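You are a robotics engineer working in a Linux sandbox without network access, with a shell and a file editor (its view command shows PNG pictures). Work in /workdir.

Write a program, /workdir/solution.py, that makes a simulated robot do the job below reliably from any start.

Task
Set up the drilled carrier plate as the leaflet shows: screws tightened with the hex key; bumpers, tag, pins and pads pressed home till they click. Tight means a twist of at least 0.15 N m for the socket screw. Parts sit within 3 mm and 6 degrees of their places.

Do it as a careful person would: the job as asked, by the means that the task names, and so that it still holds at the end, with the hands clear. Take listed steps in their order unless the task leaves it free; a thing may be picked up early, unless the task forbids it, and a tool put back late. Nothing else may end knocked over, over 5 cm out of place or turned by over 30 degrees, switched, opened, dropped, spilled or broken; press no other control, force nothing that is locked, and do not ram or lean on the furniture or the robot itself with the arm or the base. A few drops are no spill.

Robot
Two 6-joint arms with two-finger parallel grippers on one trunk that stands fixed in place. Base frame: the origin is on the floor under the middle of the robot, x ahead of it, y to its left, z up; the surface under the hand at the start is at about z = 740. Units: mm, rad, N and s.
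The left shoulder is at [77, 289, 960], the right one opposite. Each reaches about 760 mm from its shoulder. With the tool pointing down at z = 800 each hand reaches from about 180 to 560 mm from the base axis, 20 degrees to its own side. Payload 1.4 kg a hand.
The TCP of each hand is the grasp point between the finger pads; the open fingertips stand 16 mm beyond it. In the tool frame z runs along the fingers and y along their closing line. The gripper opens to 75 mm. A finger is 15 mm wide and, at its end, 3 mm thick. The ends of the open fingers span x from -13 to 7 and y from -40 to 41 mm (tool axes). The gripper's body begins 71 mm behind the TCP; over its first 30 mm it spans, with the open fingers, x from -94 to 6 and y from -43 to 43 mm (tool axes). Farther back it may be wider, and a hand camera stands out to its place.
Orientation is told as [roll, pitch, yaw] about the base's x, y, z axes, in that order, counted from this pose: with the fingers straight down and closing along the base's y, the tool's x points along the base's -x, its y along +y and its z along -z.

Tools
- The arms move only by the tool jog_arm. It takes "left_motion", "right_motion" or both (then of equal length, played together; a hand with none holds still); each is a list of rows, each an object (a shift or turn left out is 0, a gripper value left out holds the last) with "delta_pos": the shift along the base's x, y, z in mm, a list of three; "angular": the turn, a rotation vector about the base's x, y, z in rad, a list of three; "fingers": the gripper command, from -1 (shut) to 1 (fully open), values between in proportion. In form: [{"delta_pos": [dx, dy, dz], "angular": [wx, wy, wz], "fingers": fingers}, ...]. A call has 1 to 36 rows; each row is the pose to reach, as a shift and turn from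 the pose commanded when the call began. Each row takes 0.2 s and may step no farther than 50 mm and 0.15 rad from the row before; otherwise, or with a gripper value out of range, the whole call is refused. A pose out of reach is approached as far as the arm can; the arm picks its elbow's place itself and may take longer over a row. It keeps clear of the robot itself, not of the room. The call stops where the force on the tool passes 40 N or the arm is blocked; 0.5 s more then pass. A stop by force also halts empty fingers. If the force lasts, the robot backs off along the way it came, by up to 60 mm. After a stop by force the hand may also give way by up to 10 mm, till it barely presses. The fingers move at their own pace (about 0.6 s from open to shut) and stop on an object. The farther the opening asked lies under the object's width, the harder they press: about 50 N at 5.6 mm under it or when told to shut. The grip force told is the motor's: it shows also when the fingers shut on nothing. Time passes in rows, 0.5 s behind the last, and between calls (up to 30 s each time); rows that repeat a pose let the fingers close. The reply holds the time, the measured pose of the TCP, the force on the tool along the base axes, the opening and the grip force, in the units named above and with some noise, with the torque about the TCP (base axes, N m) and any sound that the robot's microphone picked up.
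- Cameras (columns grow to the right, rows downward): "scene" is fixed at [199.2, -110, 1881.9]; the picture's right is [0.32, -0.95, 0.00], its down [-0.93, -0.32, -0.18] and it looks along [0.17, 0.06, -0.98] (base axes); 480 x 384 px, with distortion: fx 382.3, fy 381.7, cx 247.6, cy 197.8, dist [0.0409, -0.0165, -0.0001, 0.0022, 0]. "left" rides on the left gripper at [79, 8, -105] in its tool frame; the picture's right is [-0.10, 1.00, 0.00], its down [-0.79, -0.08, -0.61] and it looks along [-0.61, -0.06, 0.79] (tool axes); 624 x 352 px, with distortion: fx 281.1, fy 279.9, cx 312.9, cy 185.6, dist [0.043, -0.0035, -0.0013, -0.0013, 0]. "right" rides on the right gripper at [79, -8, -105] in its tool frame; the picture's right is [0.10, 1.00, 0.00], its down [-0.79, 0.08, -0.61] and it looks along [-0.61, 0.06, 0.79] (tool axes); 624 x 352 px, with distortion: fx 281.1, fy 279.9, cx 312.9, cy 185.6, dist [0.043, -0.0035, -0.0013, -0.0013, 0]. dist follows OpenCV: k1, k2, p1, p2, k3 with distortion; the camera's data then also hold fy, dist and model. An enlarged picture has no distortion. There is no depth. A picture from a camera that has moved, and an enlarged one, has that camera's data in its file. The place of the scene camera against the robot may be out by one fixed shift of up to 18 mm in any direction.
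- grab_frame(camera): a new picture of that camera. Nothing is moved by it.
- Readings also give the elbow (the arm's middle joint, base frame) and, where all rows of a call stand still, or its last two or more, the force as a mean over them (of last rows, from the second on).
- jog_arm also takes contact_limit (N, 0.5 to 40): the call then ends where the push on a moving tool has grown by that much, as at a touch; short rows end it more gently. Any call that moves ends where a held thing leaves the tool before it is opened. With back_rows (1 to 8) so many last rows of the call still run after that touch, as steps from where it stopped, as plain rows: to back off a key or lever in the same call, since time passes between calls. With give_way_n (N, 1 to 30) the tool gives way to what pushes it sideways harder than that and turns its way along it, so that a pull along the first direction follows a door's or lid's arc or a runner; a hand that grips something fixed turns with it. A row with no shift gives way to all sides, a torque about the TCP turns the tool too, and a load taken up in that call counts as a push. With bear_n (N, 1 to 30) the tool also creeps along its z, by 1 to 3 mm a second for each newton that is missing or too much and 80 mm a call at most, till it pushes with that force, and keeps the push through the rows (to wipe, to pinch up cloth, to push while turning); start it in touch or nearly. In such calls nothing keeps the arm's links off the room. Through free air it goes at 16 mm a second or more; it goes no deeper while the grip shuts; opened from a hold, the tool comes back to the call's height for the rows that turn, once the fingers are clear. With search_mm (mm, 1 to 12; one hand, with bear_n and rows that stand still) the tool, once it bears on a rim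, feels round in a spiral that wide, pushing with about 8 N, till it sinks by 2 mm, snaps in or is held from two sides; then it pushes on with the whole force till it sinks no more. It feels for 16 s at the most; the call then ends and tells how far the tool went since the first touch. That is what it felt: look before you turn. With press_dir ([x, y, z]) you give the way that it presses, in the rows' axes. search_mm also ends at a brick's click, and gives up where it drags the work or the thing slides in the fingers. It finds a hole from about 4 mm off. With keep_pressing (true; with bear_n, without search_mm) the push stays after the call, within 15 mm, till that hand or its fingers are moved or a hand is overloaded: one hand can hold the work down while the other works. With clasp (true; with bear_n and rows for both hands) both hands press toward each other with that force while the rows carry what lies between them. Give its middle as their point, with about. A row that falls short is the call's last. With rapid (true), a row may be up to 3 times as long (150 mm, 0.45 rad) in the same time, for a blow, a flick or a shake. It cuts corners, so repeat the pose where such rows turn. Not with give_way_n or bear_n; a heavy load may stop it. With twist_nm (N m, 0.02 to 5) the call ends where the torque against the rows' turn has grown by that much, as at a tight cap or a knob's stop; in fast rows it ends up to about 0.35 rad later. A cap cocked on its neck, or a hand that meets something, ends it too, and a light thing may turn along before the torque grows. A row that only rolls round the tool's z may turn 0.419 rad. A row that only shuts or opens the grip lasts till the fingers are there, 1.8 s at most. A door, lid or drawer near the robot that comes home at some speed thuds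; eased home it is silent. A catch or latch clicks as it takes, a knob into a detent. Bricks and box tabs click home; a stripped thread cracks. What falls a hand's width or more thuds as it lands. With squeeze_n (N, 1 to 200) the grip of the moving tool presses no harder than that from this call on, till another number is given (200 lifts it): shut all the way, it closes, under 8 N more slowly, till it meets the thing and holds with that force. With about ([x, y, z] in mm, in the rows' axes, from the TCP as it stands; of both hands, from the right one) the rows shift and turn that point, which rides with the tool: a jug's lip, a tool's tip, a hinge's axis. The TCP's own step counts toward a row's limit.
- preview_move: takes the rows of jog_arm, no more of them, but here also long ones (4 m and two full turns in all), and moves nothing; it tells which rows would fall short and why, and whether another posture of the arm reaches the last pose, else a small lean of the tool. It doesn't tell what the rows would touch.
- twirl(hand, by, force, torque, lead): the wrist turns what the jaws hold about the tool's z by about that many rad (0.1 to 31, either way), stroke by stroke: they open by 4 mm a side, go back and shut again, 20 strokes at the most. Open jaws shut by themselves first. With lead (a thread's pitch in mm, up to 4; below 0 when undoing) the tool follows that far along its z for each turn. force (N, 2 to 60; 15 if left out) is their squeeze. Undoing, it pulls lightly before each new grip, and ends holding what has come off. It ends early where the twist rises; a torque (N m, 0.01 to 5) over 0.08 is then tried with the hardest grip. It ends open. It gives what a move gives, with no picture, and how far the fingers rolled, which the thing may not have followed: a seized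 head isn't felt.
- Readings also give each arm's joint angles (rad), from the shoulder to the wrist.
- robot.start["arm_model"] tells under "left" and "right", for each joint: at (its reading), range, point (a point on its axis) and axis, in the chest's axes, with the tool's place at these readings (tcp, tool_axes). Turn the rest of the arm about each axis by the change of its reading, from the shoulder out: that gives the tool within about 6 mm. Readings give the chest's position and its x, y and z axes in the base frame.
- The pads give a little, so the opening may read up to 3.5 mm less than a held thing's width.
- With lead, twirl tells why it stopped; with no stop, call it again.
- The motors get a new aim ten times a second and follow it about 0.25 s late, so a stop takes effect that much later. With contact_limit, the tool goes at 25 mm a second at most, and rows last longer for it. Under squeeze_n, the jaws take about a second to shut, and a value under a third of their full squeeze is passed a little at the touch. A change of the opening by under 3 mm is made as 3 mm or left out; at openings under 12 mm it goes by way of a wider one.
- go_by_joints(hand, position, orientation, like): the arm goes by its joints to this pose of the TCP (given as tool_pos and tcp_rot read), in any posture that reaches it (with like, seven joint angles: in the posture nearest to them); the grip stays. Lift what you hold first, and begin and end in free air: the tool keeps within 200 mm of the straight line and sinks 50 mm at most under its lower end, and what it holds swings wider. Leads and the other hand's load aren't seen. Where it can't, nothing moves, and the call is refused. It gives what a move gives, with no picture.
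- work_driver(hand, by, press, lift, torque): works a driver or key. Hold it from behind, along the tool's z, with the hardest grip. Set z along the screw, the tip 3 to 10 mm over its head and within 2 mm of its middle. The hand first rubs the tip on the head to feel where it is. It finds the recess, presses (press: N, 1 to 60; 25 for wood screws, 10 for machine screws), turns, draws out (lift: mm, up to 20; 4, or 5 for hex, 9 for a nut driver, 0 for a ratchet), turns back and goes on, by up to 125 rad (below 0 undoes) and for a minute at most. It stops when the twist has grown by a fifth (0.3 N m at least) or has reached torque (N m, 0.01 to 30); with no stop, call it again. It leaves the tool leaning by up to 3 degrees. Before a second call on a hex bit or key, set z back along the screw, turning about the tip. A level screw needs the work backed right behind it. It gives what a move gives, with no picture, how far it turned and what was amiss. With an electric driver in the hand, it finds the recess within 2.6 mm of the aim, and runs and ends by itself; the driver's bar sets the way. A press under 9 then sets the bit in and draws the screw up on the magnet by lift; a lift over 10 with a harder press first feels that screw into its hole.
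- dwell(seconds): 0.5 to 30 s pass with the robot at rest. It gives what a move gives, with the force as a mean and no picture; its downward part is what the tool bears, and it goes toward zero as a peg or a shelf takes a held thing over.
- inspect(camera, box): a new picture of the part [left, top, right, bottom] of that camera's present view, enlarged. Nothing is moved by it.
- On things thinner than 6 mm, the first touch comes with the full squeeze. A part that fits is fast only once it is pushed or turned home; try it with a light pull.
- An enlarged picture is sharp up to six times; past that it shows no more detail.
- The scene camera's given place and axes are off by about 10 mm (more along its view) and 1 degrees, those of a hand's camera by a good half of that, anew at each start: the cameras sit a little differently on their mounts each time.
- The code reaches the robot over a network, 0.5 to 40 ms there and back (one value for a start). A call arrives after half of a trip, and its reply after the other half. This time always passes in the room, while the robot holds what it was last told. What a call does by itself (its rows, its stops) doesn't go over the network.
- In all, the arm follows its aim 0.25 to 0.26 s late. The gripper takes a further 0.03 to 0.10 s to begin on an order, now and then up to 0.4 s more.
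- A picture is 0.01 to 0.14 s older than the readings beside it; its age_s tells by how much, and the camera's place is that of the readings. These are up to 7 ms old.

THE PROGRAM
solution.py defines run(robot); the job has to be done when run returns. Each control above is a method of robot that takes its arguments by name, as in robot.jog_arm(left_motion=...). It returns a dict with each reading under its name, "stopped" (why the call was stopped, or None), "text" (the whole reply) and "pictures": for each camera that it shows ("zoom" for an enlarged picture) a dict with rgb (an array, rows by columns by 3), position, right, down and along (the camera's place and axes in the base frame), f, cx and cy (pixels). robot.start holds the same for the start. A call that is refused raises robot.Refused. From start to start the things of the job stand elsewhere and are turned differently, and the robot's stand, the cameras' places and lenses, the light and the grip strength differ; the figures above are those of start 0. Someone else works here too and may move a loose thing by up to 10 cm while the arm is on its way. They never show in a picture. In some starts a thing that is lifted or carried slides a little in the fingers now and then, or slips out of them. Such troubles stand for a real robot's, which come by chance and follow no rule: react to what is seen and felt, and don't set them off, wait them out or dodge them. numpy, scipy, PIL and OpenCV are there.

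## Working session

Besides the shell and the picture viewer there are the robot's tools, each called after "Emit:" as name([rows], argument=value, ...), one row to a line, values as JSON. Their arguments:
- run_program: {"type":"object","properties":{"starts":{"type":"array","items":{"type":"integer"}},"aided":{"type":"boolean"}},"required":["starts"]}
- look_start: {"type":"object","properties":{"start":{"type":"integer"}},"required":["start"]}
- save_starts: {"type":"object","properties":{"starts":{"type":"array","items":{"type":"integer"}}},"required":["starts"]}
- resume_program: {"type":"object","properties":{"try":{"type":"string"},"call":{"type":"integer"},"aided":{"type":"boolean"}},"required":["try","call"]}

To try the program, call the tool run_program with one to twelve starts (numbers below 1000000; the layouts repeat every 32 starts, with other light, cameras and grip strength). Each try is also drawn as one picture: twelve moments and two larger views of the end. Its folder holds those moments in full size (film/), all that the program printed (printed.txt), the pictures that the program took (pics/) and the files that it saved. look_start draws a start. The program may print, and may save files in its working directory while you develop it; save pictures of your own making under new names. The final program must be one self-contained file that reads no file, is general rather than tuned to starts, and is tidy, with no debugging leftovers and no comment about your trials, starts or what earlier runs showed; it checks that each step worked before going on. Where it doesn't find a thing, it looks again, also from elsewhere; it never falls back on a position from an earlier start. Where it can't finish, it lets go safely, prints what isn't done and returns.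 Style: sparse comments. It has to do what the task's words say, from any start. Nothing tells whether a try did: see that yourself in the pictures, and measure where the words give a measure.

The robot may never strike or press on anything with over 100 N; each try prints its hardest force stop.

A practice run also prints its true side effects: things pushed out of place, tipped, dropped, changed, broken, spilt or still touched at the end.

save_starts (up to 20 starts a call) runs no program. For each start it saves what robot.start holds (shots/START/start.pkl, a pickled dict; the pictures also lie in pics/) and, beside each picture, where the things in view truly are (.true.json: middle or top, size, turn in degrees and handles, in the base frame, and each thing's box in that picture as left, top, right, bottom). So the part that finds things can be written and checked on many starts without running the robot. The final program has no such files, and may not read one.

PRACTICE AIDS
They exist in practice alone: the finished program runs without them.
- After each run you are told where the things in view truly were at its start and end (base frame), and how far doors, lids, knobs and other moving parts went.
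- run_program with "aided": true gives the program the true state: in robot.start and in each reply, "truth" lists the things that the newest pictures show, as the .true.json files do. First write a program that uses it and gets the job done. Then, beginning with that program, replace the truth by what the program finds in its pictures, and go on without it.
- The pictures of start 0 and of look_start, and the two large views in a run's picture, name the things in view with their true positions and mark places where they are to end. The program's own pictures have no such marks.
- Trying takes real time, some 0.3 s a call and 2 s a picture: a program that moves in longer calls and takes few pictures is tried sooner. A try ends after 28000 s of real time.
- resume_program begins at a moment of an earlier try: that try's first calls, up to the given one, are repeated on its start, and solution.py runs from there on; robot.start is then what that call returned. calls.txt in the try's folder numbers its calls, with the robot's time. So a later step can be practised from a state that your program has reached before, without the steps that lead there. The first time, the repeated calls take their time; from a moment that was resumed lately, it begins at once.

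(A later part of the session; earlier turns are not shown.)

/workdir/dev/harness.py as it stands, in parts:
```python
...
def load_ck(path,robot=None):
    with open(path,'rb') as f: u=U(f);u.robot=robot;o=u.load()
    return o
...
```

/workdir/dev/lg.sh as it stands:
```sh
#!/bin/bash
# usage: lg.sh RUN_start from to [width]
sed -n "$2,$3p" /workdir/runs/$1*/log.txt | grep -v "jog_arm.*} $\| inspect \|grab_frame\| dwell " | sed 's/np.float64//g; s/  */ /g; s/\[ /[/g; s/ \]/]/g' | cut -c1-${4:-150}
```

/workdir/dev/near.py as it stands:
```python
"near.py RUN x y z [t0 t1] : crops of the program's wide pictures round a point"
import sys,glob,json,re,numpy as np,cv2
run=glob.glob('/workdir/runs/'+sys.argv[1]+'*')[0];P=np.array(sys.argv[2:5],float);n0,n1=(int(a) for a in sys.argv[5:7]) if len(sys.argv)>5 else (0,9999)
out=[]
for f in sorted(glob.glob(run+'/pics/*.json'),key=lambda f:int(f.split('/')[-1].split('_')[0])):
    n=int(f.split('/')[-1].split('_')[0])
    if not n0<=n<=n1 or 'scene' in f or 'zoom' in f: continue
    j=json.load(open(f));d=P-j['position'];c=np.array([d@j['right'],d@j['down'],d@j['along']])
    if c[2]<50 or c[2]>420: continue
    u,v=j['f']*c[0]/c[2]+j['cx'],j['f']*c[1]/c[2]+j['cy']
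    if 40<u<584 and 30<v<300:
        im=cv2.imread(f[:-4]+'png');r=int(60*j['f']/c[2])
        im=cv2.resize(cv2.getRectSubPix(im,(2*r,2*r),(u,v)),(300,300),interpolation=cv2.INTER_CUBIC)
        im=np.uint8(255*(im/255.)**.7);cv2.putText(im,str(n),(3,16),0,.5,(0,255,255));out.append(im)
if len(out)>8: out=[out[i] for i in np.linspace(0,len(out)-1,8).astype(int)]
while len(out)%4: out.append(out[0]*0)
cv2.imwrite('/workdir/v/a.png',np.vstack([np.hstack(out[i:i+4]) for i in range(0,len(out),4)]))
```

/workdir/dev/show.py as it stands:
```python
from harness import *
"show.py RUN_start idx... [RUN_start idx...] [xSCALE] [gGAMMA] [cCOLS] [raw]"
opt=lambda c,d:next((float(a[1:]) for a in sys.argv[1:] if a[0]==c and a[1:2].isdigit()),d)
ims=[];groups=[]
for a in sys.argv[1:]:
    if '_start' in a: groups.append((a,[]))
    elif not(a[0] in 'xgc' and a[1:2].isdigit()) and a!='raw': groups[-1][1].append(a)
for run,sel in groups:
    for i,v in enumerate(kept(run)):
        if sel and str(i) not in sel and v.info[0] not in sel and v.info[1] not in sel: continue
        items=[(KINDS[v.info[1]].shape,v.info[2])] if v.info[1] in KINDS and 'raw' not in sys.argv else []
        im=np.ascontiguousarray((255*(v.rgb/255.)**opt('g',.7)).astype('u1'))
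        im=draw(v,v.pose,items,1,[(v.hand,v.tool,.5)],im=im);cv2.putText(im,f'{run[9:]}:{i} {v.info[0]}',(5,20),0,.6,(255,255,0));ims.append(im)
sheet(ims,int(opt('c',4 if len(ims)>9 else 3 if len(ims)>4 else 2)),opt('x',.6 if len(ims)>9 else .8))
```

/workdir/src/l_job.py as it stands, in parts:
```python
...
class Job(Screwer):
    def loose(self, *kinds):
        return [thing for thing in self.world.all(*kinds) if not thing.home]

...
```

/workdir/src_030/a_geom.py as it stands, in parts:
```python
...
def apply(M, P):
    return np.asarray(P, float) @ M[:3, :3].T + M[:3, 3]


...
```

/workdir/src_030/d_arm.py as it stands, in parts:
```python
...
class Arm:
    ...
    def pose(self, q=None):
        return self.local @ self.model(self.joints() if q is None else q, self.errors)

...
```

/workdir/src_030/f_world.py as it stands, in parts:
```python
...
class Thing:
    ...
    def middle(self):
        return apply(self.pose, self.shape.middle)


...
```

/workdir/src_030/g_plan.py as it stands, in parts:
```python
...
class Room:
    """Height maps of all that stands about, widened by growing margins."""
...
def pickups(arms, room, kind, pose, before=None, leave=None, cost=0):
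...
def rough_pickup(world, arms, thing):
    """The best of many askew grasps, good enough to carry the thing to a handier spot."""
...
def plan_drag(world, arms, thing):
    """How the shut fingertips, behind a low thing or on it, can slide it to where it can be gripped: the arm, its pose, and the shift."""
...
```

View /workdir/v/a.png

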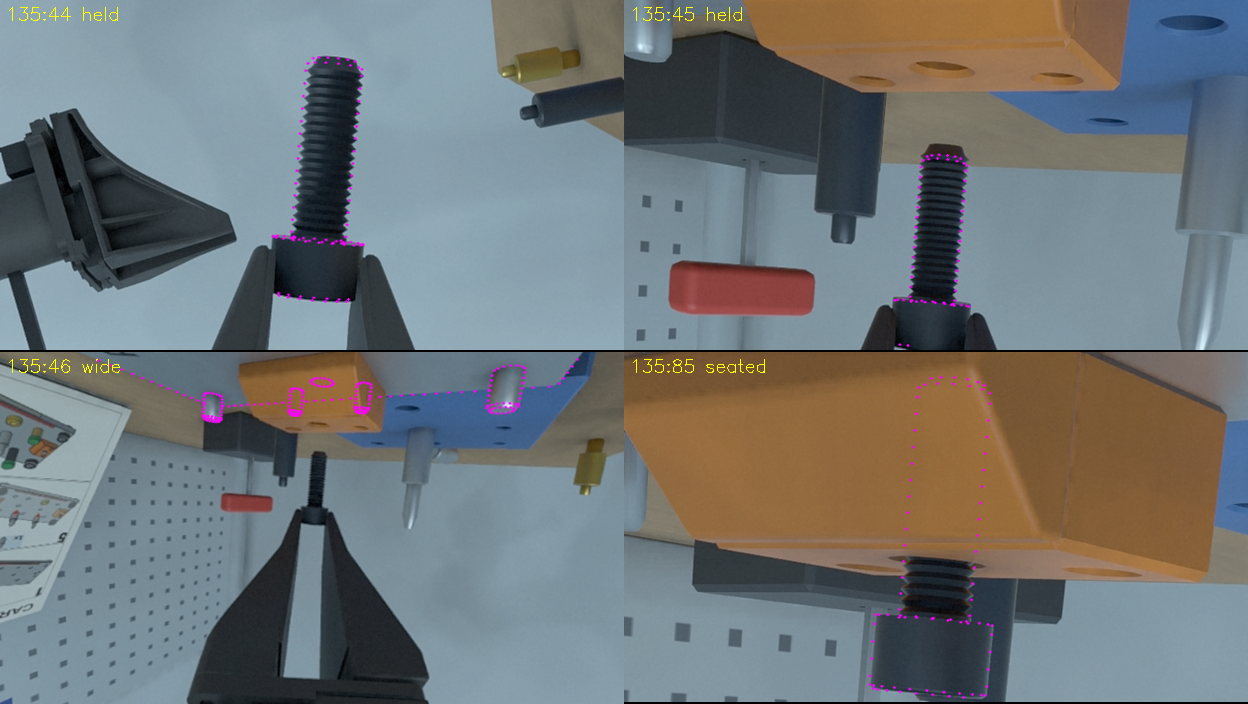

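```bash
cd /workdir/dev; grep -n "^plate" ../runs/030_start129/log.txt | awk -F: '{print $1": "$2}' | sed 's/  */ /g; s/\[ /[/' | awk 'NR%5==0' | cut -c1-70 | paste - - | head -40; bash lg.sh 030_start129 1690 1790 130
```

```text
218: plate 0.64 379 [0.03 -0.08 0.5 0.01 -0.16 -0.08]	328: plate 0.75 663 [1.34 1.57 0.23 0.03 -0.43 0.28]
403: plate 0.72 234 [-0.21 -0.81 0.16 0.11 0.08 0.02]	466: plate 0.72 246 [-0. -0.38 -0.08 0.1 0.03 -0.06]
530: plate 0.74 229 [-0.08 0.25 0.15 0.06 0. -0.03]	582: plate 0.79 252 [0.47 -0.13 0.2 0.02 0.04 -0.02]
644: plate 0.79 230 [-0.52 -0.1 -0.26 0.12 -0.02 -0.04]	739: plate 0.67 335 [-0.45 -0.93 0.3 -0.06 -0.02 -0.07]
846: plate 0.7 290 [-0.56 0.01 -0.43 -0.06 0.05 -0.11]	936: plate 0.67 257 [0. 0.25 0.27 -0.2 -0.03 0.02]
1024: plate 0.65 314 [0.62 0.71 0.39 0.32 -0.66 0.14]	1113: plate 0.88 187 [0.71 1.16 0.1 0.03 0.17 -0.04]
1192: plate 0.86 205 [-0.37 0.97 0.08 0.1 -0.07 0.13]	1277: plate 0.91 129 [0.19 0.03 0.01 -0.01 -0.03 -0. ]
1524: plate 0.96 106 [-0.13 0.59 -0.47 -0.07 -0. 0.06]	1619: plate 0.8 368 [-1.06 -0.99 -0.11 -0.07 0.06 -0.1 ]
1715: plate 0.69 341 [-0.51 0.28 1.16 -0.2 0.18 0.02]	1788: plate 0.58 141 [-10.44 -2.84 1.06 1.1 -0.65 -2.32]
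1862: plate 0.76 198 [-0.73 1.48 0.35 -0. -0.05 -0.1 ]	1973: plate 0.7 155 [-1.85 -6.79 -1.33 -0.05 1.17 -1.75]
2110: plate 0.38 411 [0.1 -0.95 0.46 -0.1 -0.04 -0.01]	2186: plate 0.38 415 [-0.15 0.54 -0.44 -0. 0.11 0.03]
2270: plate 0.36 412 [0.02 -1.73 0.64 -0.11 -0.04 -0.03]	2490: plate 0.32 386 [-2.09 -3.87 -0.45 -0.09 0.1 0.62]
2570: plate 0.71 373 [-5.13 0.23 -0.41 -0.08 0.1 -3.04]	2641: plate 0.73 587 [-0.82 -1.18 -0.04 0.07 -0.05 0.06]
2727: plate 0.71 208 [-4.88 -0.84 -0.77 0.06 0.65 -2.83]	2798: plate 0.36 48 [0.45 0.92 0.28 -0.11 0.02 0.06]
2877: plate 0.46 50 [0.15 -1.26 0.93 -0.19 0.02 0.06]	2948: plate 0.53 50 [-0.55 1.06 0.31 -0.34 0.19 0.2 ]
3025: plate 0.75 78 [-0.52 -1.7 1.24 0.05 0.04 -0.07]	
===== corner 2 bumper [('right', False, 28, 15)] lean 15.0 0.97 t 1474.9
[v227 examine]
examine bumper 0.88 0.92 113 [0.29 1.02 1.45] [-0.13 0.12]
[v228 examine]
examine bumper 0.89 0.92 113 [-0.27 -1.08 0.13] [-0.14 0.12]
miss [0.08 -0.53 -0.32 -0.1 0.09 0.08]
closed 24.8 28 21.3 [-0.19 -0.06 -0.2 -0.21 -0.24 -0.08]
held bumper 0.84 70 [-1.59 0.1 0.38 -0.05 0.71 -0.01]
[v229 held]
held bumper 0.8 70 [-0.13 -0.03 0.14 -0.09 0.1 0.01]
[v230 held]
plate 0.69 341 [-0.51 0.28 1.16 -0.2 0.18 0.02]
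[v231 wide]
held bumper 0.82 70 [0. -0.01 0.03 -0.02 -0.05 0.]
[v232 held]
plate 0.7 288 [0.03 0.77 -0.38 0.01 0.02 0.13]
[v233 wide]
hover [0.25 0.67 19.28] [0. 0. 0.]
settled [0.1 -0.99 16.54]
touch [-1.2 -0.7 10.89]
push 2 [-1.12 -0.66 11.] [0.17 0.14] F [-1.5 -0.1 2.2] 24.8
push 4 [-1.38 -0.7 11.32] [0.2 0.15] F [-1.3 0.3 4.6] 24.8
push 7 [-1.39 -0.71 11.45] [0.09 0.13] F [0.6 0. 8.2] 24.8
held bumper 0.82 70 [-0.01 0. -0. -0.01 -0.04 0.]
[v234 held]
plate 0.71 243 [-0.27 -0.21 1.07 0.12 0.03 0.1]
[v235 wide]
seen -1.07 -0.5 10.7
push 11 [-1.17 -0.41 10.8] [0.23 0.27] F [0.5 0.4 12.] 24.8
push 16 [-3.18 0.16 8.12] [0.67 0.05] F [-0.8 -1.2 15.9] 24.8
push 0 [-2.13 -0.03 6.14] [0.28 -0.14] F [-7.7 -0.9 -0.3] 24.8
slid 0.16 70 0.8 59
held bumper 0.8 59 [0.55 -0.02 -1.68 -0.11 -12.63 -0.]
[v236 held]
plate 0.69 291 [0.27 1.01 -1.18 -0.08 -0.01 -0.06]
[v237 wide]
hover [3.12 -0.78 21.78] [0. 0. 0.]
settled [-28.71 -7.44 -0.81]
trouble a straight move leaves the reach of the arm
===== corner 3 bumper [('left', False, 28, 0)] lean 0.0 2.08 t 1525.5
slid 0.27 68 0.61 66
held bumper 0.61 66 [1.3 0.02 0.65 0.05 -24.69 0.04]
[v238 held]
trouble a straight move leaves the reach of the arm
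===== corner 2 bumper [] lean 22.04 1.37 t 1538.0
held bumper 0.71 64 [-0.61 -0.13 0.29 -0.05 -7.58 -0.08]
[v239 held]
plate 0.15 162 [-0.12 -0.06 2.83 0.04 0.13 -0.3]
[v240 wide]
held bumper 0.62 67 [0.17 -0.06 -0.21 -0.02 -2.26 -0.12]
[v241 held]
plate 0.58 141 [-10.44 -2.84 1.06 1.1 -0.65 -2.32]
[v242 wide]
```

```bash
cd /workdir/dev; export OMP_NUM_THREADS=1 OPENBLAS_NUM_THREADS=1; sed -n 1738,1764p ../runs/030_start129/log.txt | cut -c1-170 | grep -v "^\[v"; python show.py 030_start129 234 235 236 237 238 240 x0.66 c3
```

```text
849 inspect None w0.9 c131 {'camera': 'right', 'box': [233, 128, 379, 211]} 
held bumper 0.82 70 [-0.01  0.   -0.   -0.01 -0.04  0.  ]
plate 0.71 243 [-0.27 -0.21  1.07  0.12  0.03  0.1 ]
seen -1.07 -0.5 10.7
850 jog_arm 1505.6 w5.3 c131 {'right_motion': 5} 
push 11 [-1.17 -0.41 10.8 ] [0.23 0.27] F [ 0.5  0.4 12. ] 24.8
851 jog_arm 1507.1 w4.6 c131 {'right_motion': 5} 
push 16 [-3.18  0.16  8.12] [0.67 0.05] F [-0.8 -1.2 15.9] 24.8
852 jog_arm 1509.5 w8.0 c131 {'right_motion': 9} 
push 0 [-2.13 -0.03  6.14] [ 0.28 -0.14] F [-7.7 -0.9 -0.3] 24.8
853 jog_arm 1511.2 w3.9 c131 {'right_motion': 6} 
854 jog_arm 1512.6 w2.5 c131 {'right_motion': 4} 
855 grab_frame None w1.1 c131 {'camera': 'right'} 
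856 inspect None w0.9 c131 {'camera': 'right', 'box': [222, 115, 391, 210]} 
slid 0.16 70 0.8 59
held bumper 0.8 59 [  0.55  -0.02  -1.68  -0.11 -12.63  -0.  ]
plate 0.69 291 [ 0.27  1.01 -1.18 -0.08 -0.01 -0.06]
hover [ 3.12 -0.78 21.78] [0. 0. 0.]
857 jog_arm 1516.7 w12.5 c131 {'right_motion': 13} 
858 jog_arm 1518.0 w4.8 c131 {'right_motion': 4} 
859 jog_arm 1519.4 w7.5 c131 {'right_motion': 4} 
settled [-28.71  -7.44  -0.81]
trouble a straight move leaves the reach of the arm
```

View /workdir/v/a.png

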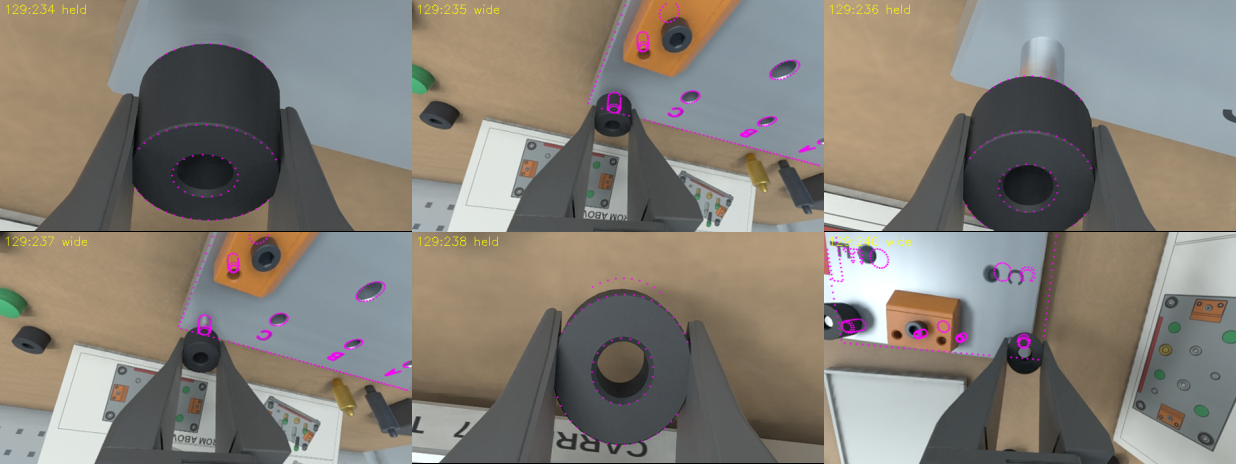

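```bash
cd /workdir/dev; cat > t112.py <<'EOF'
import re,glob,numpy as np
np.set_printoptions(precision=2,suppress=True,linewidth=200)
for f in sorted(glob.glob('/workdir/runs/030_*/log.txt')+glob.glob('/workdir/runs/027_*/log.txt')):
    R=[]
    for i,l in enumerate(open(f)):
        m=re.match(r'plate (\S+) (\d+) \[(.*)\]',l)
        if m: R.append([i+1,float(m[1]),int(m[2]),*map(float,m[3].split())])
    R=np.array(R)
    if not len(R): continue
    xy=np.hypot(R[:,3],R[:,4])
    print(f.split('/')[3],len(R),'score',np.percentile(R[:,1],[0,2,10]),'xy',np.percentile(xy,[90,98,100]),'yaw',np.percentile(abs(R[:,8]),[90,98,100]),'n<.5',(R[:,1]<.5).sum())
EOF
python t112.py; grep -n "def find_plate" -A 32 ../src/e_plate.py
```

```text
027_start65 165 score [0.19 0.53 0.57] xy [1.77 2.77 3.52] yaw [0.18 0.29 0.42] n<.5 2
027_start67 134 score [0.  0.  0.5] xy [1.34 2.27 3.43] yaw [0.16 0.23 0.37] n<.5 12
027_start68 101 score [0.52 0.54 0.61] xy [1.66 2.5  2.89] yaw [0.2  0.3  0.56] n<.5 0
027_start73 103 score [0.11 0.14 0.36] xy [2.09 3.41 4.19] yaw [0.19 0.43 0.87] n<.5 29
027_start74 93 score [0.56 0.61 0.66] xy [1.5  2.15 2.48] yaw [0.23 0.29 0.61] n<.5 0
027_start75 94 score [0.52 0.52 0.61] xy [2.38 3.81 4.25] yaw [0.26 0.39 0.62] n<.5 0
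027_start78 126 score [0.6  0.61 0.65] xy [1.71 2.48 4.75] yaw [0.18 0.29 0.39] n<.5 0
027_start80 130 score [0.6  0.61 0.62] xy [1.72 2.61 3.76] yaw [0.24 0.32 0.37] n<.5 0
027_start85 97 score [0.58 0.6  0.64] xy [1.55 2.19 3.96] yaw [0.17 0.31 0.43] n<.5 0
027_start90 176 score [0.   0.24 0.55] xy [1.87 2.74 4.25] yaw [0.2  0.3  0.54] n<.5 5
027_start92 128 score [0.39 0.57 0.59] xy [1.92 2.79 3.47] yaw [0.18 0.26 0.69] n<.5 1
027_start94 126 score [0.5  0.58 0.61] xy [1.41 2.04 3.09] yaw [0.18 0.28 0.59] n<.5 0
030_start129 155 score [0.   0.18 0.37] xy [ 2.36  8.17 10.82] yaw [0.33 2.51 3.04] n<.5 35
030_start131 122 score [0.4  0.58 0.63] xy [1.79 4.01 6.33] yaw [0.19 0.31 0.37] n<.5 1
030_start133 116 score [0.57 0.61 0.66] xy [1.78 2.56 4.13] yaw [0.23 0.33 0.84] n<.5 0
030_start135 94 score [0.58 0.59 0.63] xy [1.68 2.64 3.47] yaw [0.18 0.4  0.56] n<.5 0
030_start137 104 score [0.61 0.64 0.66] xy [1.44 3.15 3.37] yaw [0.19 0.28 0.46] n<.5 0
030_start138 109 score [0.37 0.52 0.63] xy [2.23 3.36 3.98] yaw [0.35 0.63 0.76] n<.5 1
030_start139 122 score [0.65 0.65 0.68] xy [2.01 2.69 2.89] yaw [0.22 0.34 0.67] n<.5 0
030_start143 101 score [0.58 0.6  0.67] xy [1.92 2.6  4.95] yaw [0.2  0.31 0.38] n<.5 0
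030_start144 110 score [0.34 0.57 0.66] xy [1.68 2.95 5.84] yaw [0.17 0.33 0.34] n<.5 1
030_start148 98 score [0.59 0.61 0.63] xy [1.46 1.95 3.13] yaw [0.17 0.27 0.42] n<.5 0
030_start152 138 score [0.56 0.6  0.63] xy [1.95 2.72 3.92] yaw [0.24 0.35 0.42] n<.5 0
030_start154 105 score [0.55 0.58 0.66] xy [1.77 2.53 3.07] yaw [0.22 0.27 0.3 ] n<.5 0
33:def find_plate(views):
34-    """Look for the red stripe, and fit the plate beside it."""
35-    guesses = []
36-    for view in views:
37-        r, g, b = view.blurred(1).transpose(2, 0, 1) + 3
38-        _, labels, stats, _ = cv2.connectedComponentsWithStats(np.uint8((g < 0.55 * r) & (b < 0.55 * r) & (b > 0.65 * g) & (r > 25)))
39-        for i in np.flatnonzero(stats[:, 4] > 60)[1:]:
40-            P = view.on_level(np.argwhere(labels == i)[:, ::-1], PLATE_TOP)
41-            middle, size, turn = cv2.minAreaRect(np.float32(P[:, :2]))
42-            if 50 < max(size) < 270 and min(size) < 22:
43-                stripe, hidden = frame(rz(np.radians(turn + 90 * (size[0] > size[1]))), (*middle, PLATE_TOP)), max(200 - max(size), 0)
44-                guesses += [(abs(max(size) - 200) + norm(view.pose[:2, 3] - middle) / 10, view, stripe @ shift(0, along, 0))
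45-                            for along in ((-hidden / 2, hidden / 2) if hidden > 20 else (0,))]
46-    fits = []
47-    for _, view, stripe in sorted(guesses, key=lambda guess: guess[0])[:24]:
48-        fits += filter(None, (fit_plate(view, stripe @ frame(rz(flip)) @ shift(82, 0, 0), ((12, 0.045), (4, 0.02))) for flip in (0, np.pi)))
49-        if len(fits) > 2:
50-            break
51-    return max(fits, key=lambda found: found.score * min(found.count, 500), default=None)
52-
53-
54-def learn_arms(arms, views):
55-    """Calibrate the arms on all views that show the plate, and return the plate's pose."""
56-    plate = None
57-    for arm in arms:
58-        own = [view for view in views if view.arm is arm]
59-        first = find_plate(own)
60-        if first is None:
61-            raise Trouble(f'the {arm.name} camera does not find the plate')
62-        arm.add_sighting(first.view, first, first.pivot)
63-        plate = calibrate(arms, level(first.pose, PLATE_TOP) if plate is None else plate)
64-        for view in sorted(own, key=lambda view: norm(view.joints - first.view.joints))[1:]:
65-            arm.place(view)
```

```bash
cd /workdir/dev; export OMP_NUM_THREADS=1 OPENBLAS_NUM_THREADS=1; bash lg.sh 030_start129 2340 2436 260 | grep -v "^\[v" | head -40; cat > t113.py <<'EOF'
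from harness import *
job,_=load_ck(sorted(glob.glob('ck/129_19*.pkl'))[-1]);W=job.world
for t in job.loose(THIN_PIN):
    print(t.middle().round(),t.pose[:3,2].round(2),t.fill,t.edges,apply(t.pose,t.kind.corners)[:,2].min())
    room=Room(W,t);print(len(pickups(job.arms,room,THIN_PIN,t.pose)),rough_pickup(W,job.arms,t),plan_drag(W,job.arms,t))
print(W.plate[:3,3])
EOF
python t113.py; python near.py 030_start129 367 62 750
```

```text
trouble the thin pin does not go in at thin
slid 0.34 161 0.34 161
slid 0.34 161 0.34 160
held thin pin 0.34 161 [0.09 0. -0.35 -0.03 -0.39 0.02]
===== thin thin pin [('left', False, 20, 30)] lean 30.0 1.0 t 1844.1
examine thin pin 0.46 -0.56 206 [-0.76 -0.15 0.91] [-0.04 -0.19]
trouble the thin pin is not where it was
doubtful []
search [360.14 21.69 750.] ['thin pin'] [('gold post', array([336.65, -47.17, 765.99]), (0.6998079832271126)), ('black post', array([351.19, 159.86, 776.01]), (0.5979744938692412))]
doubtful [('thin pin', array([507., -446., 772.]), (0.33), 0.28), ('thin pin', array([422., -247., 751.]), (0.29), 0.39), ('thin pin', array([420., -252., 755.]), (0.22), 0.24), ('thin pin', array([515., -438., 750.]), (0.33), 0.39)]
doubtful [('thin pin', array([510., -444., 769.]), (0.23), 0.27), ('thin pin', array([422., -247., 751.]), (0.29), 0.39), ('thin pin', array([513., -444., 775.]), (0.26), 0.3), ('thin pin', array([513., -279., 750.]), (0.22), 0.4)]
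doubtful [('thin pin', array([508., -442., 765.]), (0.24), 0.26), ('thin pin', array([480., -243., 751.]), (0.2), 0.31), ('thin pin', array([514., -433., 750.]), (0.21), 0.33)]
===== rough pad [('right', False, 24, 14)] lean 0 100.61 t 1936.5
examine pad 0.81 0.92 108 [-0.05 -0.62 1.63] [-0.1 0.04]
examine pad 0.76 0.92 88 [0.06 -0.01 0.2] [-0.06 0.05]
miss [0. 0.22 0.28 0.39 0.1 -0.02]
closed 22.9 23.65 21.0 [0.27 -0.35 -1.06 0.14 0.27 -0.13]
held pad 0.69 69 [-0.6 -0.03 0.86 0.14 0.41 -0.04]
held pad 0.72 69 [-0.14 0.05 0.28 0.19 -0.77 -0.05]
doubtful []
search [371.49 0.08 750.] [] [('pad', array([366.87, -144.84, 746.72]), (0.942923636620122)), ('gold post', array([336.65, -47.17, 765.99]), (0.6998079832271126)), ('pad', array([369.29, -1.12, 746.75]), (0.9140614861525319))]
trouble no thin pin can be brought to its place
trouble no thin pin can be brought to its place
trouble no thin pin can be brought to its place
CK seat call 1166 t 1990.2 cpu 184
===== thick thick pin [('left', False, 24, 15), ('right', True, 16, 58)] lean 15.0 4.95 t 1990.2
[ 514. -433.  750.] [ 0.04 -1.   -0.  ] 0.21325152088236907 0.3307373888512332 739.9812564146881
0 None None
[508.66 -44.56 768.  ]
```

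View /workdir/runs/030_start129/film.png

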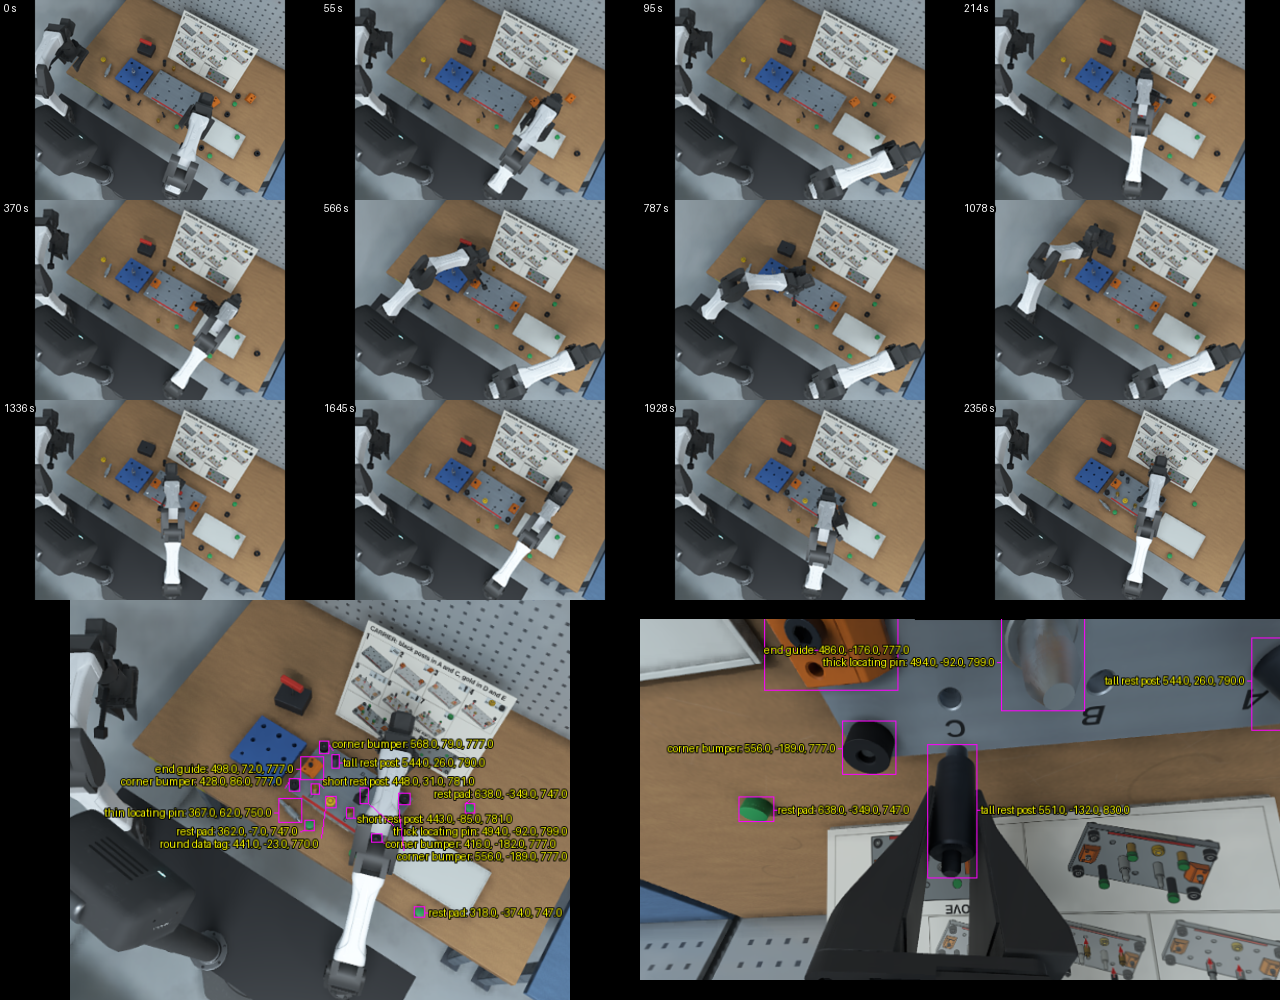

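```bash
cd /workdir/dev; export OMP_NUM_THREADS=1 OPENBLAS_NUM_THREADS=1; cat near.py | head -30; sed -n 2352,2392p ../runs/030_start129/log.txt | cut -c1-60 | grep -v "^doubt\|^search" | awk '{printf "%s:%s ",$1,$2}'; echo; grep -h "^examine thi" ../runs/030_*/log.txt | awk '{print $2,$4,$5}' | tr '\n' ';'; ls ../runs/030_start129/pics | wc -l; ls ../runs/030_start129/pics | tail -3
```

```text
"near.py RUN x y z [t0 t1] : crops of the program's wide pictures round a point"
import sys,glob,json,re,numpy as np,cv2
run=glob.glob('/workdir/runs/'+sys.argv[1]+'*')[0];P=np.array(sys.argv[2:5],float);n0,n1=(int(a) for a in sys.argv[5:7]) if len(sys.argv)>5 else (0,9999)
out=[]
for f in sorted(glob.glob(run+'/pics/*.json'),key=lambda f:int(f.split('/')[-1].split('_')[0])):
    n=int(f.split('/')[-1].split('_')[0])
    if not n0<=n<=n1 or 'scene' in f or 'zoom' in f: continue
    j=json.load(open(f));d=P-j['position'];c=np.array([d@j['right'],d@j['down'],d@j['along']])
    if c[2]<50 or c[2]>420: continue
    u,v=j['f']*c[0]/c[2]+j['cx'],j['f']*c[1]/c[2]+j['cy']
    if 40<u<584 and 30<v<300:
        im=cv2.imread(f[:-4]+'png');r=int(60*j['f']/c[2])
        im=cv2.resize(cv2.getRectSubPix(im,(2*r,2*r),(u,v)),(300,300),interpolation=cv2.INTER_CUBIC)
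        im=np.uint8(255*(im/255.)**.7);cv2.putText(im,str(n),(3,16),0,.5,(0,255,255));out.append(im)
if len(out)>8: out=[out[i] for i in np.linspace(0,len(out)-1,8).astype(int)]
while len(out)%4: out.append(out[0]*0)
cv2.imwrite('/workdir/v/a.png',np.vstack([np.hstack(out[i:i+4]) for i in range(0,len(out),4)]))
=====:thin 1109:jog_arm 1110:inspect [v309:examine] examine:thin trouble:the 1111:dwell 1112:jog_arm 1113:jog_arm 1114:grab_frame 1115:jog_arm 1116:jog_arm 1117:grab_frame 1118:jog_arm 1119:grab_frame 1120:jog_arm 1121:grab_frame 1122:jog_arm 1123:jog_arm 1124:grab_frame 1125:jog_arm 1126:jog_arm 1127:grab_frame 1128:jog_arm 1129:jog_arm 1130:grab_frame 1131:jog_arm 1132:jog_arm 1133:grab_frame 1134:jog_arm 1135:grab_frame 1136:inspect 1137:jog_arm 1138:grab_frame 1139:inspect 1140:jog_arm 
thin 0.57 0.54;thin 0.59 0.62;thin 0.46 -0.56;thick 0.53 0.46;thick 0.5 0.52;thin 0.59 0.43;thin 0.59 0.39;thick 0.58 0.35;thick 0.57 0.51;thin 0.5 0.52;thin 0.53 0.54;thick 0.54 0.51;thick 0.54 0.48;thin 0.53 0.53;thin 0.52 0.47;thick 0.45 0.66;thick 0.45 0.66;thin 0.53 0.56;thin 0.54 0.53;thick 0.61 0.73;thick 0.57 0.79;thin 0.59 0.48;thin 0.58 0.38;thick 0.52 0.54;thick 0.49 0.47;thin 0.65 0.6;thin 0.62 0.57;thick 0.57 0.6;thick 0.6 0.56;thin 0.66 0.76;thin 0.66 0.74;thick 0.54 0.58;thick 0.51 0.54;thin 0.55 0.59;thin 0.6 0.59;thick 0.47 0.59;thick 0.52 0.57;thin 0.52 0.46;thin 0.52 0.39;thick 0.47 0.55;thick 0.45 0.57;thin 0.56 0.48;thin 0.56 0.57;thick 0.55 0.56;thick 0.55 0.64;thin 0.6 0.58;thin 0.58 0.56;thick 0.54 0.6;thick 0.58 0.64;thick 0.51 0.53;thick 0.54 0.51;934
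997_right.png
999_right.json
999_right.png
```

```bash
cd /workdir/dev; export OMP_NUM_THREADS=1 OPENBLAS_NUM_THREADS=1; python near.py 030_start129 372 45 760 1108 1165; cp ../v/a.png ../v/b.png; python show.py 030_start129 309 x0.7 c1
```

```text
Traceback (most recent call last):
  File "/workdir/dev/near.py", line 17, in <module>
    cv2.imwrite('/workdir/v/a.png',np.vstack([np.hstack(out[i:i+4]) for i in range(0,len(out),4)]))
                                   ~~~~~~~~~^^^^^^^^^^^^^^^^^^^^^^^^^^^^^^^^^^^^^^^^^^^^^^^^^^^^^^
ValueError: need at least one array to concatenate
```

View /workdir/v/b.png

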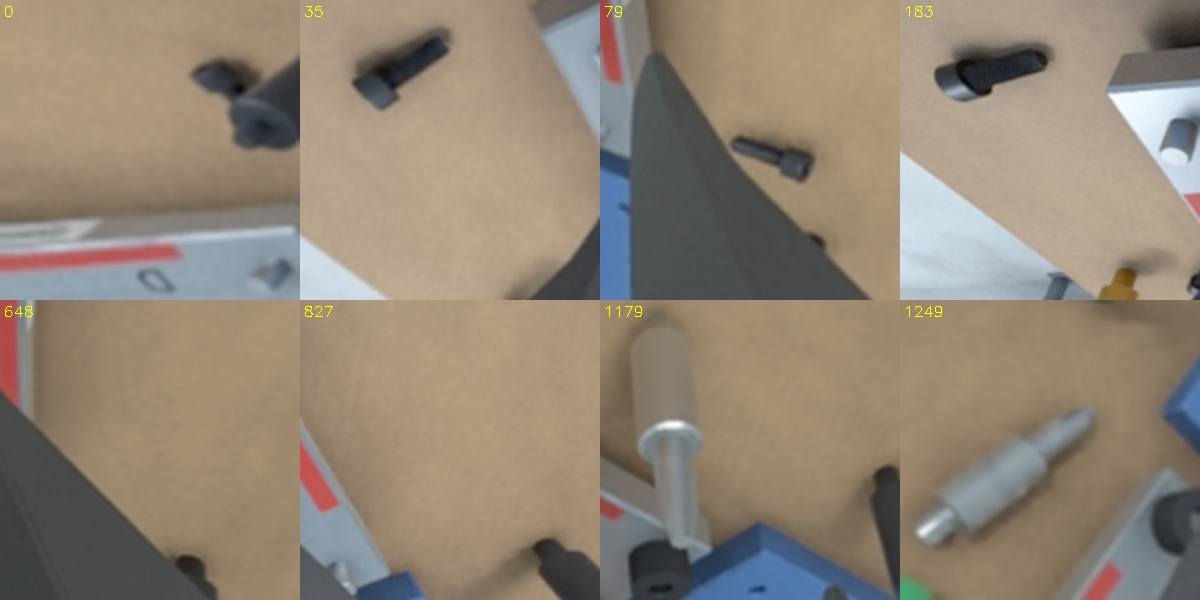

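```bash
cd /workdir/dev; for r in 129 131 138; do f=../runs/030_start$r/log.txt; n=$(grep -n "does not find the hole" $f | head -1 | cut -d: -f1); echo "== $r $n"; sed -n "$((n-150)),$((n+125))p" $f | grep "^peck\|^wiggled\|^lowered\|^trouble\|^tip\|^hover\|tip\]" | sed 's/  */ /g; s/\[ /[/g; s/ \]/]/g' | awk '/^hover/{h=$2" "$3" "$4;next} /^wiggled/{w=$2" "$3" "$4;next} /^tip/{t=$2" "$3" "$4" "$5" "$6" "$7;next} /^\[v/{v=$1;next} /^peck/{print $2,"goal",$3,$4,"hov",h,"down",w,"tip",t,v,"seen",$6,$7,$8,"slide",$10,$11,$12;next} {print}'; done
```

```text
== 129 1212
0 goal [-0.17 -8. hov [-0.79 -7.52 39.95] down [-8.97 -7.6 37.13] tip 0.53 42 0.25 [-0.3 -0.02 0.] [v134 seen [-15.48 -7.51 35.] slide [-6.42 0.15 -2.45]
1 goal [0. 0. hov [3. -1.62 37.24] down [-2.69 -0.87 29.65] tip 0.21 42 -0.09 [0.09 -0.24 0.] [v137 seen [13.15 0.4 35.] slide [8.09 -0.18 3.25]
2 goal [0. 0. hov [3.98 1.21 41.22] down [-5.4 2.19 40.12] tip 0.5 42 0.19 [-0.51 -0.03 0.] [v140 seen [-21.59 0.61 35.] slide [-6.45 0.16 -2.43]
3 goal [0. 0. hov [8.33 -1.21 36.89] down [-0.02 -1.45 34.63] tip 0.57 42 0.3 [-0.04 -0.1 0.] [v143 seen [0.92 -1.19 35.] slide [-5.08 0.13 -2.08]
4 goal [0. 0. hov [7.47 -0.75 37.1] down [-0.16 -0.48 34.38] tip 0.6 42 0.37 [0.05 -0.06 -0.] [v146 seen [0.38 0.09 35.] slide [-4.3 0.12 -1.76]
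5 goal [0. 0. hov [7.78 -0.12 37.08] down [-0.87 -0.27 33.83] tip 0.42 42 0.15 [-0.19 -0.1 0.] [v149 seen [0.98 0.08 35.] slide [-2.09 0.05 -0.85]
6 goal [-2. 0.04 hov [6.73 -0.26 36.27] down [0.3 -0.06 29.02] tip 0.2 42 -0.11 [0.71 -0.1 0.] [v152 seen [10.46 0.77 33.81] slide [9.6 -0.24 4.]
7 goal [-2. 0.04 hov [3.75 1. 41.19] down [-8.02 1.74 40.62] tip 0.51 42 0.2 [0.58 -0.08 0.] [v155 seen [-21.92 1.02 35.] slide [-6. 0.17 -2.33]
trouble the hex key does not find the hole in its block
0 goal [-0.19 -8. hov [-0.77 -8.88 40.5] down [-8.72 -8.34 37.44] tip 0.63 42 0.45 [-0.1 -0.11 -0.] [v161 seen [-14.63 -8.3 35.] slide [-5.73 0.13 -2.29]
1 goal [0. 0. hov [4.01 -2.09 35.75] down [-2.33 1.01 29.45] tip 0.21 42 -0.1 [0.07 -0.21 0.] [v164 seen [11.94 0.6 35.] slide [8.44 -0.21 3.51]
2 goal [0. 0. hov [3.19 0.2 40.09] down [-6.55 -0.54 40.35] tip 0.52 42 0.23 [-0.28 0.03 0.] [v167 seen [-19.54 -0.4 35.] slide [-4.8 0.1 -1.87]
3 goal [0. 0. hov [7.39 -1.72 36.72] down [-0.59 0.59 34.8] tip 0.59 42 0.31 [0.19 -0.28 0.] [v170 seen [0.41 1.17 35.] slide [-4.81 0.13 -1.99]
4 goal [0. 0. hov [8.67 0.66 35.61] down [-0.98 0.56 33.56] tip 0.46 42 0.2 [-0.52 -0.32 0.] [v173 seen [1.74 0.07 35.] slide [-1.29 0.04 -0.53]
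5 goal [0. 0. hov [8.37 -0.68 36.91] down [1.22 -0.96 32.9] tip 0.38 42 0.04 [-2.45 -0. 0.03] [v176 seen [3.91 -0.19 35.] slide [2.81 -0.08 1.19]
lowered [2.56 1.21 4.31]
== 131 1039
0 goal [-0.67 -7.97 hov [-2.31 -7.22 40.92] down [-8.27 -7.42 36.5] tip 0.58 57 0.29 [0.14 0.05 0.] [v110 seen [-10.31 -6.17 35.] slide [-2.66 0.22 -1.69]
1 goal [0. 0. hov [3.67 -1.9 35.58] down [-1.19 -0.18 29.01] tip 0.42 57 0.05 [-4.57 0.27 0.12] [v113 seen [5.88 0.58 34.81] slide [6.25 -0.53 4.]
2 goal [0. 0. hov [3.33 0.55 41.37] down [-4.2 -0.91 38.6] tip 0.52 57 0.22 [0.07 0.28 0.] [v116 seen [-8.04 -0.14 35.] slide [-0.46 0.03 -0.29]
3 goal [0. 0. hov [5.66 1.48 37.02] down [-2.69 0.2 36.44] tip 0.52 57 0.22 [0.18 0.12 0.] [v119 seen [1.33 0.14 35.] slide [-2.75 0.22 -1.73]
4 goal [0. 0. hov [8.59 -0.1 36.76] down [-0.1 -0.05 34.59] tip 0.55 57 0.21 [1.89 -0.14 0.02] [v122 seen [0.63 -0.48 35.] slide [-2.48 0.2 -1.54]
5 goal [0. 0. hov [8.92 0.54 37.06] down [0.01 -0.67 34.16] tip 0.49 57 0.17 [1.13 -0.27 0.01] [v125 seen [0.72 -0.57 35.] slide [-1.79 0.14 -1.06]
6 goal [-1.99 0.17 hov [7.08 -0.09 36.3] down [0.04 0.69 30.36] tip 0.35 57 -0.05 [-5.04 0.15 0.14] [v128 seen [6.93 -0.19 35.] slide [5.92 -0.49 3.49]
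7 goal [-1.99 0.17 hov [3.27 -0.12 41.73] down [-6.29 0.83 40.03] tip 0.52 57 0.15 [-3.48 0.1 0.07] [v131 seen [-14.64 1.23 35.] slide [-3.31 0.26 -1.89]
trouble the hex key does not find the hole in its block
0 goal [-0.72 -7.97 hov [-0.33 -6.88 39.38] down [-9.42 -7.31 35.95] tip 0.07 57 -0.26 [-0.93 -1.23 0.01] [v137 seen [-11.28 -7.81 35.] slide [-2.07 0.18 -1.45]
1 goal [0. 0. hov [3.26 -2.78 35.89] down [-5.76 0.16 35.09] tip 0.2 57 -0.08 [0.01 -0.99 0.01] [v140 seen [-6.69 0.26 35.] slide [-2.08 0.17 -1.46]
2 goal [0. 0. hov [5.37 -0.58 36.74] down [-4.2 -0.16 35.17] tip 0.28 57 -0.06 [-1.33 -1.3 0.02] [v143 seen [-5.39 0.63 35.] slide [-1.5 0.13 -1.02]
lowered [-3.85 -0.1 17.65]
lowered [-3.57 0.33 17.56]
lowered [-4.54 1.08 16.32]
trouble the hex key does not go down into its block
0 goal [-0.69 -7.97 hov [-2.36 -7.15 41.46] down [-8.61 -8.14 35.61] tip 0.51 57 0.2 [0.56 0.23 0.] [v149 seen [-8.38 -9.12 35.] slide [-0.71 0.06 -0.56]
lowered [-1.31 -0.53 2.37]
== 138 1065
0 goal [-1.04 -7.93 hov [-0.95 -7.78 39.96] down [-0.97 -8.47 37.03] tip 0.47 47 0.04 [6.83 -0.79 0.26] [v109 seen [-1.36 -7.69 35.] slide [-0.74 0.08 -1.63]
1 goal [0. 0. hov [2.15 -2.52 35.99] down [0.28 0.35 34.99] tip 0.53 54 0.09 [7.07 -0.77 0.28] [v112 seen [0.06 0.1 35.] slide [-0.81 0.09 -1.75]
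2 goal [0. 0. hov [-0.76 -0.11 38.8] down [-1.89 -0.14 35.17] tip 0.44 57 -0.0 [7.26 -0.86 0.29] [v115 seen [-1.67 -0.02 35.] slide [-0.41 0.05 -0.88]
3 goal [0. 0. hov [2.73 0.32 36.14] down [1.84 0.3 34.84] tip 0.27 42 0.14 [-1.14 0.28 0.01] [v118 seen [-0.01 0.9 35.] slide [-0.84 0.11 -1.81]
4 goal [-1.98 0.26 hov [-2.83 -0.38 39.95] down [-2.78 -0.3 35.14] tip 0.24 42 -0.03 [-0.5 -0.04 0.] [v121 seen [-1.91 0.09 35.] slide [-0.2 0.02 -0.43]
5 goal [0.78 -1.84 hov [1.76 -1.42 36.91] down [1.91 -2.05 34.9] tip 0.3 42 0.26 [0.2 -0.29 0.] [v124 seen [1.86 -1.71 35.] slide [-0.84 0.09 -1.85]
6 goal [1.2 1.6 hov [1.04 -0.85 38.92] down [0.3 1.5 34.96] tip 0.27 42 0.16 [-0.06 -0.07 0.] [v127 seen [0.18 0.8 35.] slide [-0.69 0.08 -1.5]
7 goal [1.2 1.6 hov [0.86 1.63 36.14] down [1.45 1.81 35.25] tip 0.2 42 0.1 [-1.42 -0.08 0.01] [v130 seen [0.74 3.54 35.] slide [-0.77 0.1 -1.69]
trouble the hex key does not find the hole in its block
0 goal [-0.98 -7.94 hov [-2.12 -7.85 40.13] down [-3.92 -8.43 37.68] tip 0.43 57 0.12 [0.13 -0.68 0.] [v136 seen [-5. -8.15 35.] slide [-0.28 0.03 -0.52]
1 goal [0. 0. hov [4.53 -0.47 36.7] down [3.09 0.59 35.05] tip 0.51 57 0.2 [0.25 -0.62 0.] [v139 seen [2.89 -0.12 35.] slide [-0.63 0.08 -1.22]
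lowered [-0.32 -0.19 -0.08]
```

```bash
cd /workdir/dev; export OMP_NUM_THREADS=1 OPENBLAS_NUM_THREADS=1; grep -n "def make_block" -A 6 ../src/b_shapes.py; python show.py 030_start129 134 137 143 146 149 152 030_start138 109 112 118 x0.66 c3 g0.5
```

```text
267:def make_block():
268-    block = Shape().add_block(box(-34.5, 34.5, -44.5, 44.5, 0, 39))
269-    block.add_ring(0, 0, 39.5, 5, dark=1)
270-    return block
271-
272-
273-def make_shaft(length):
```

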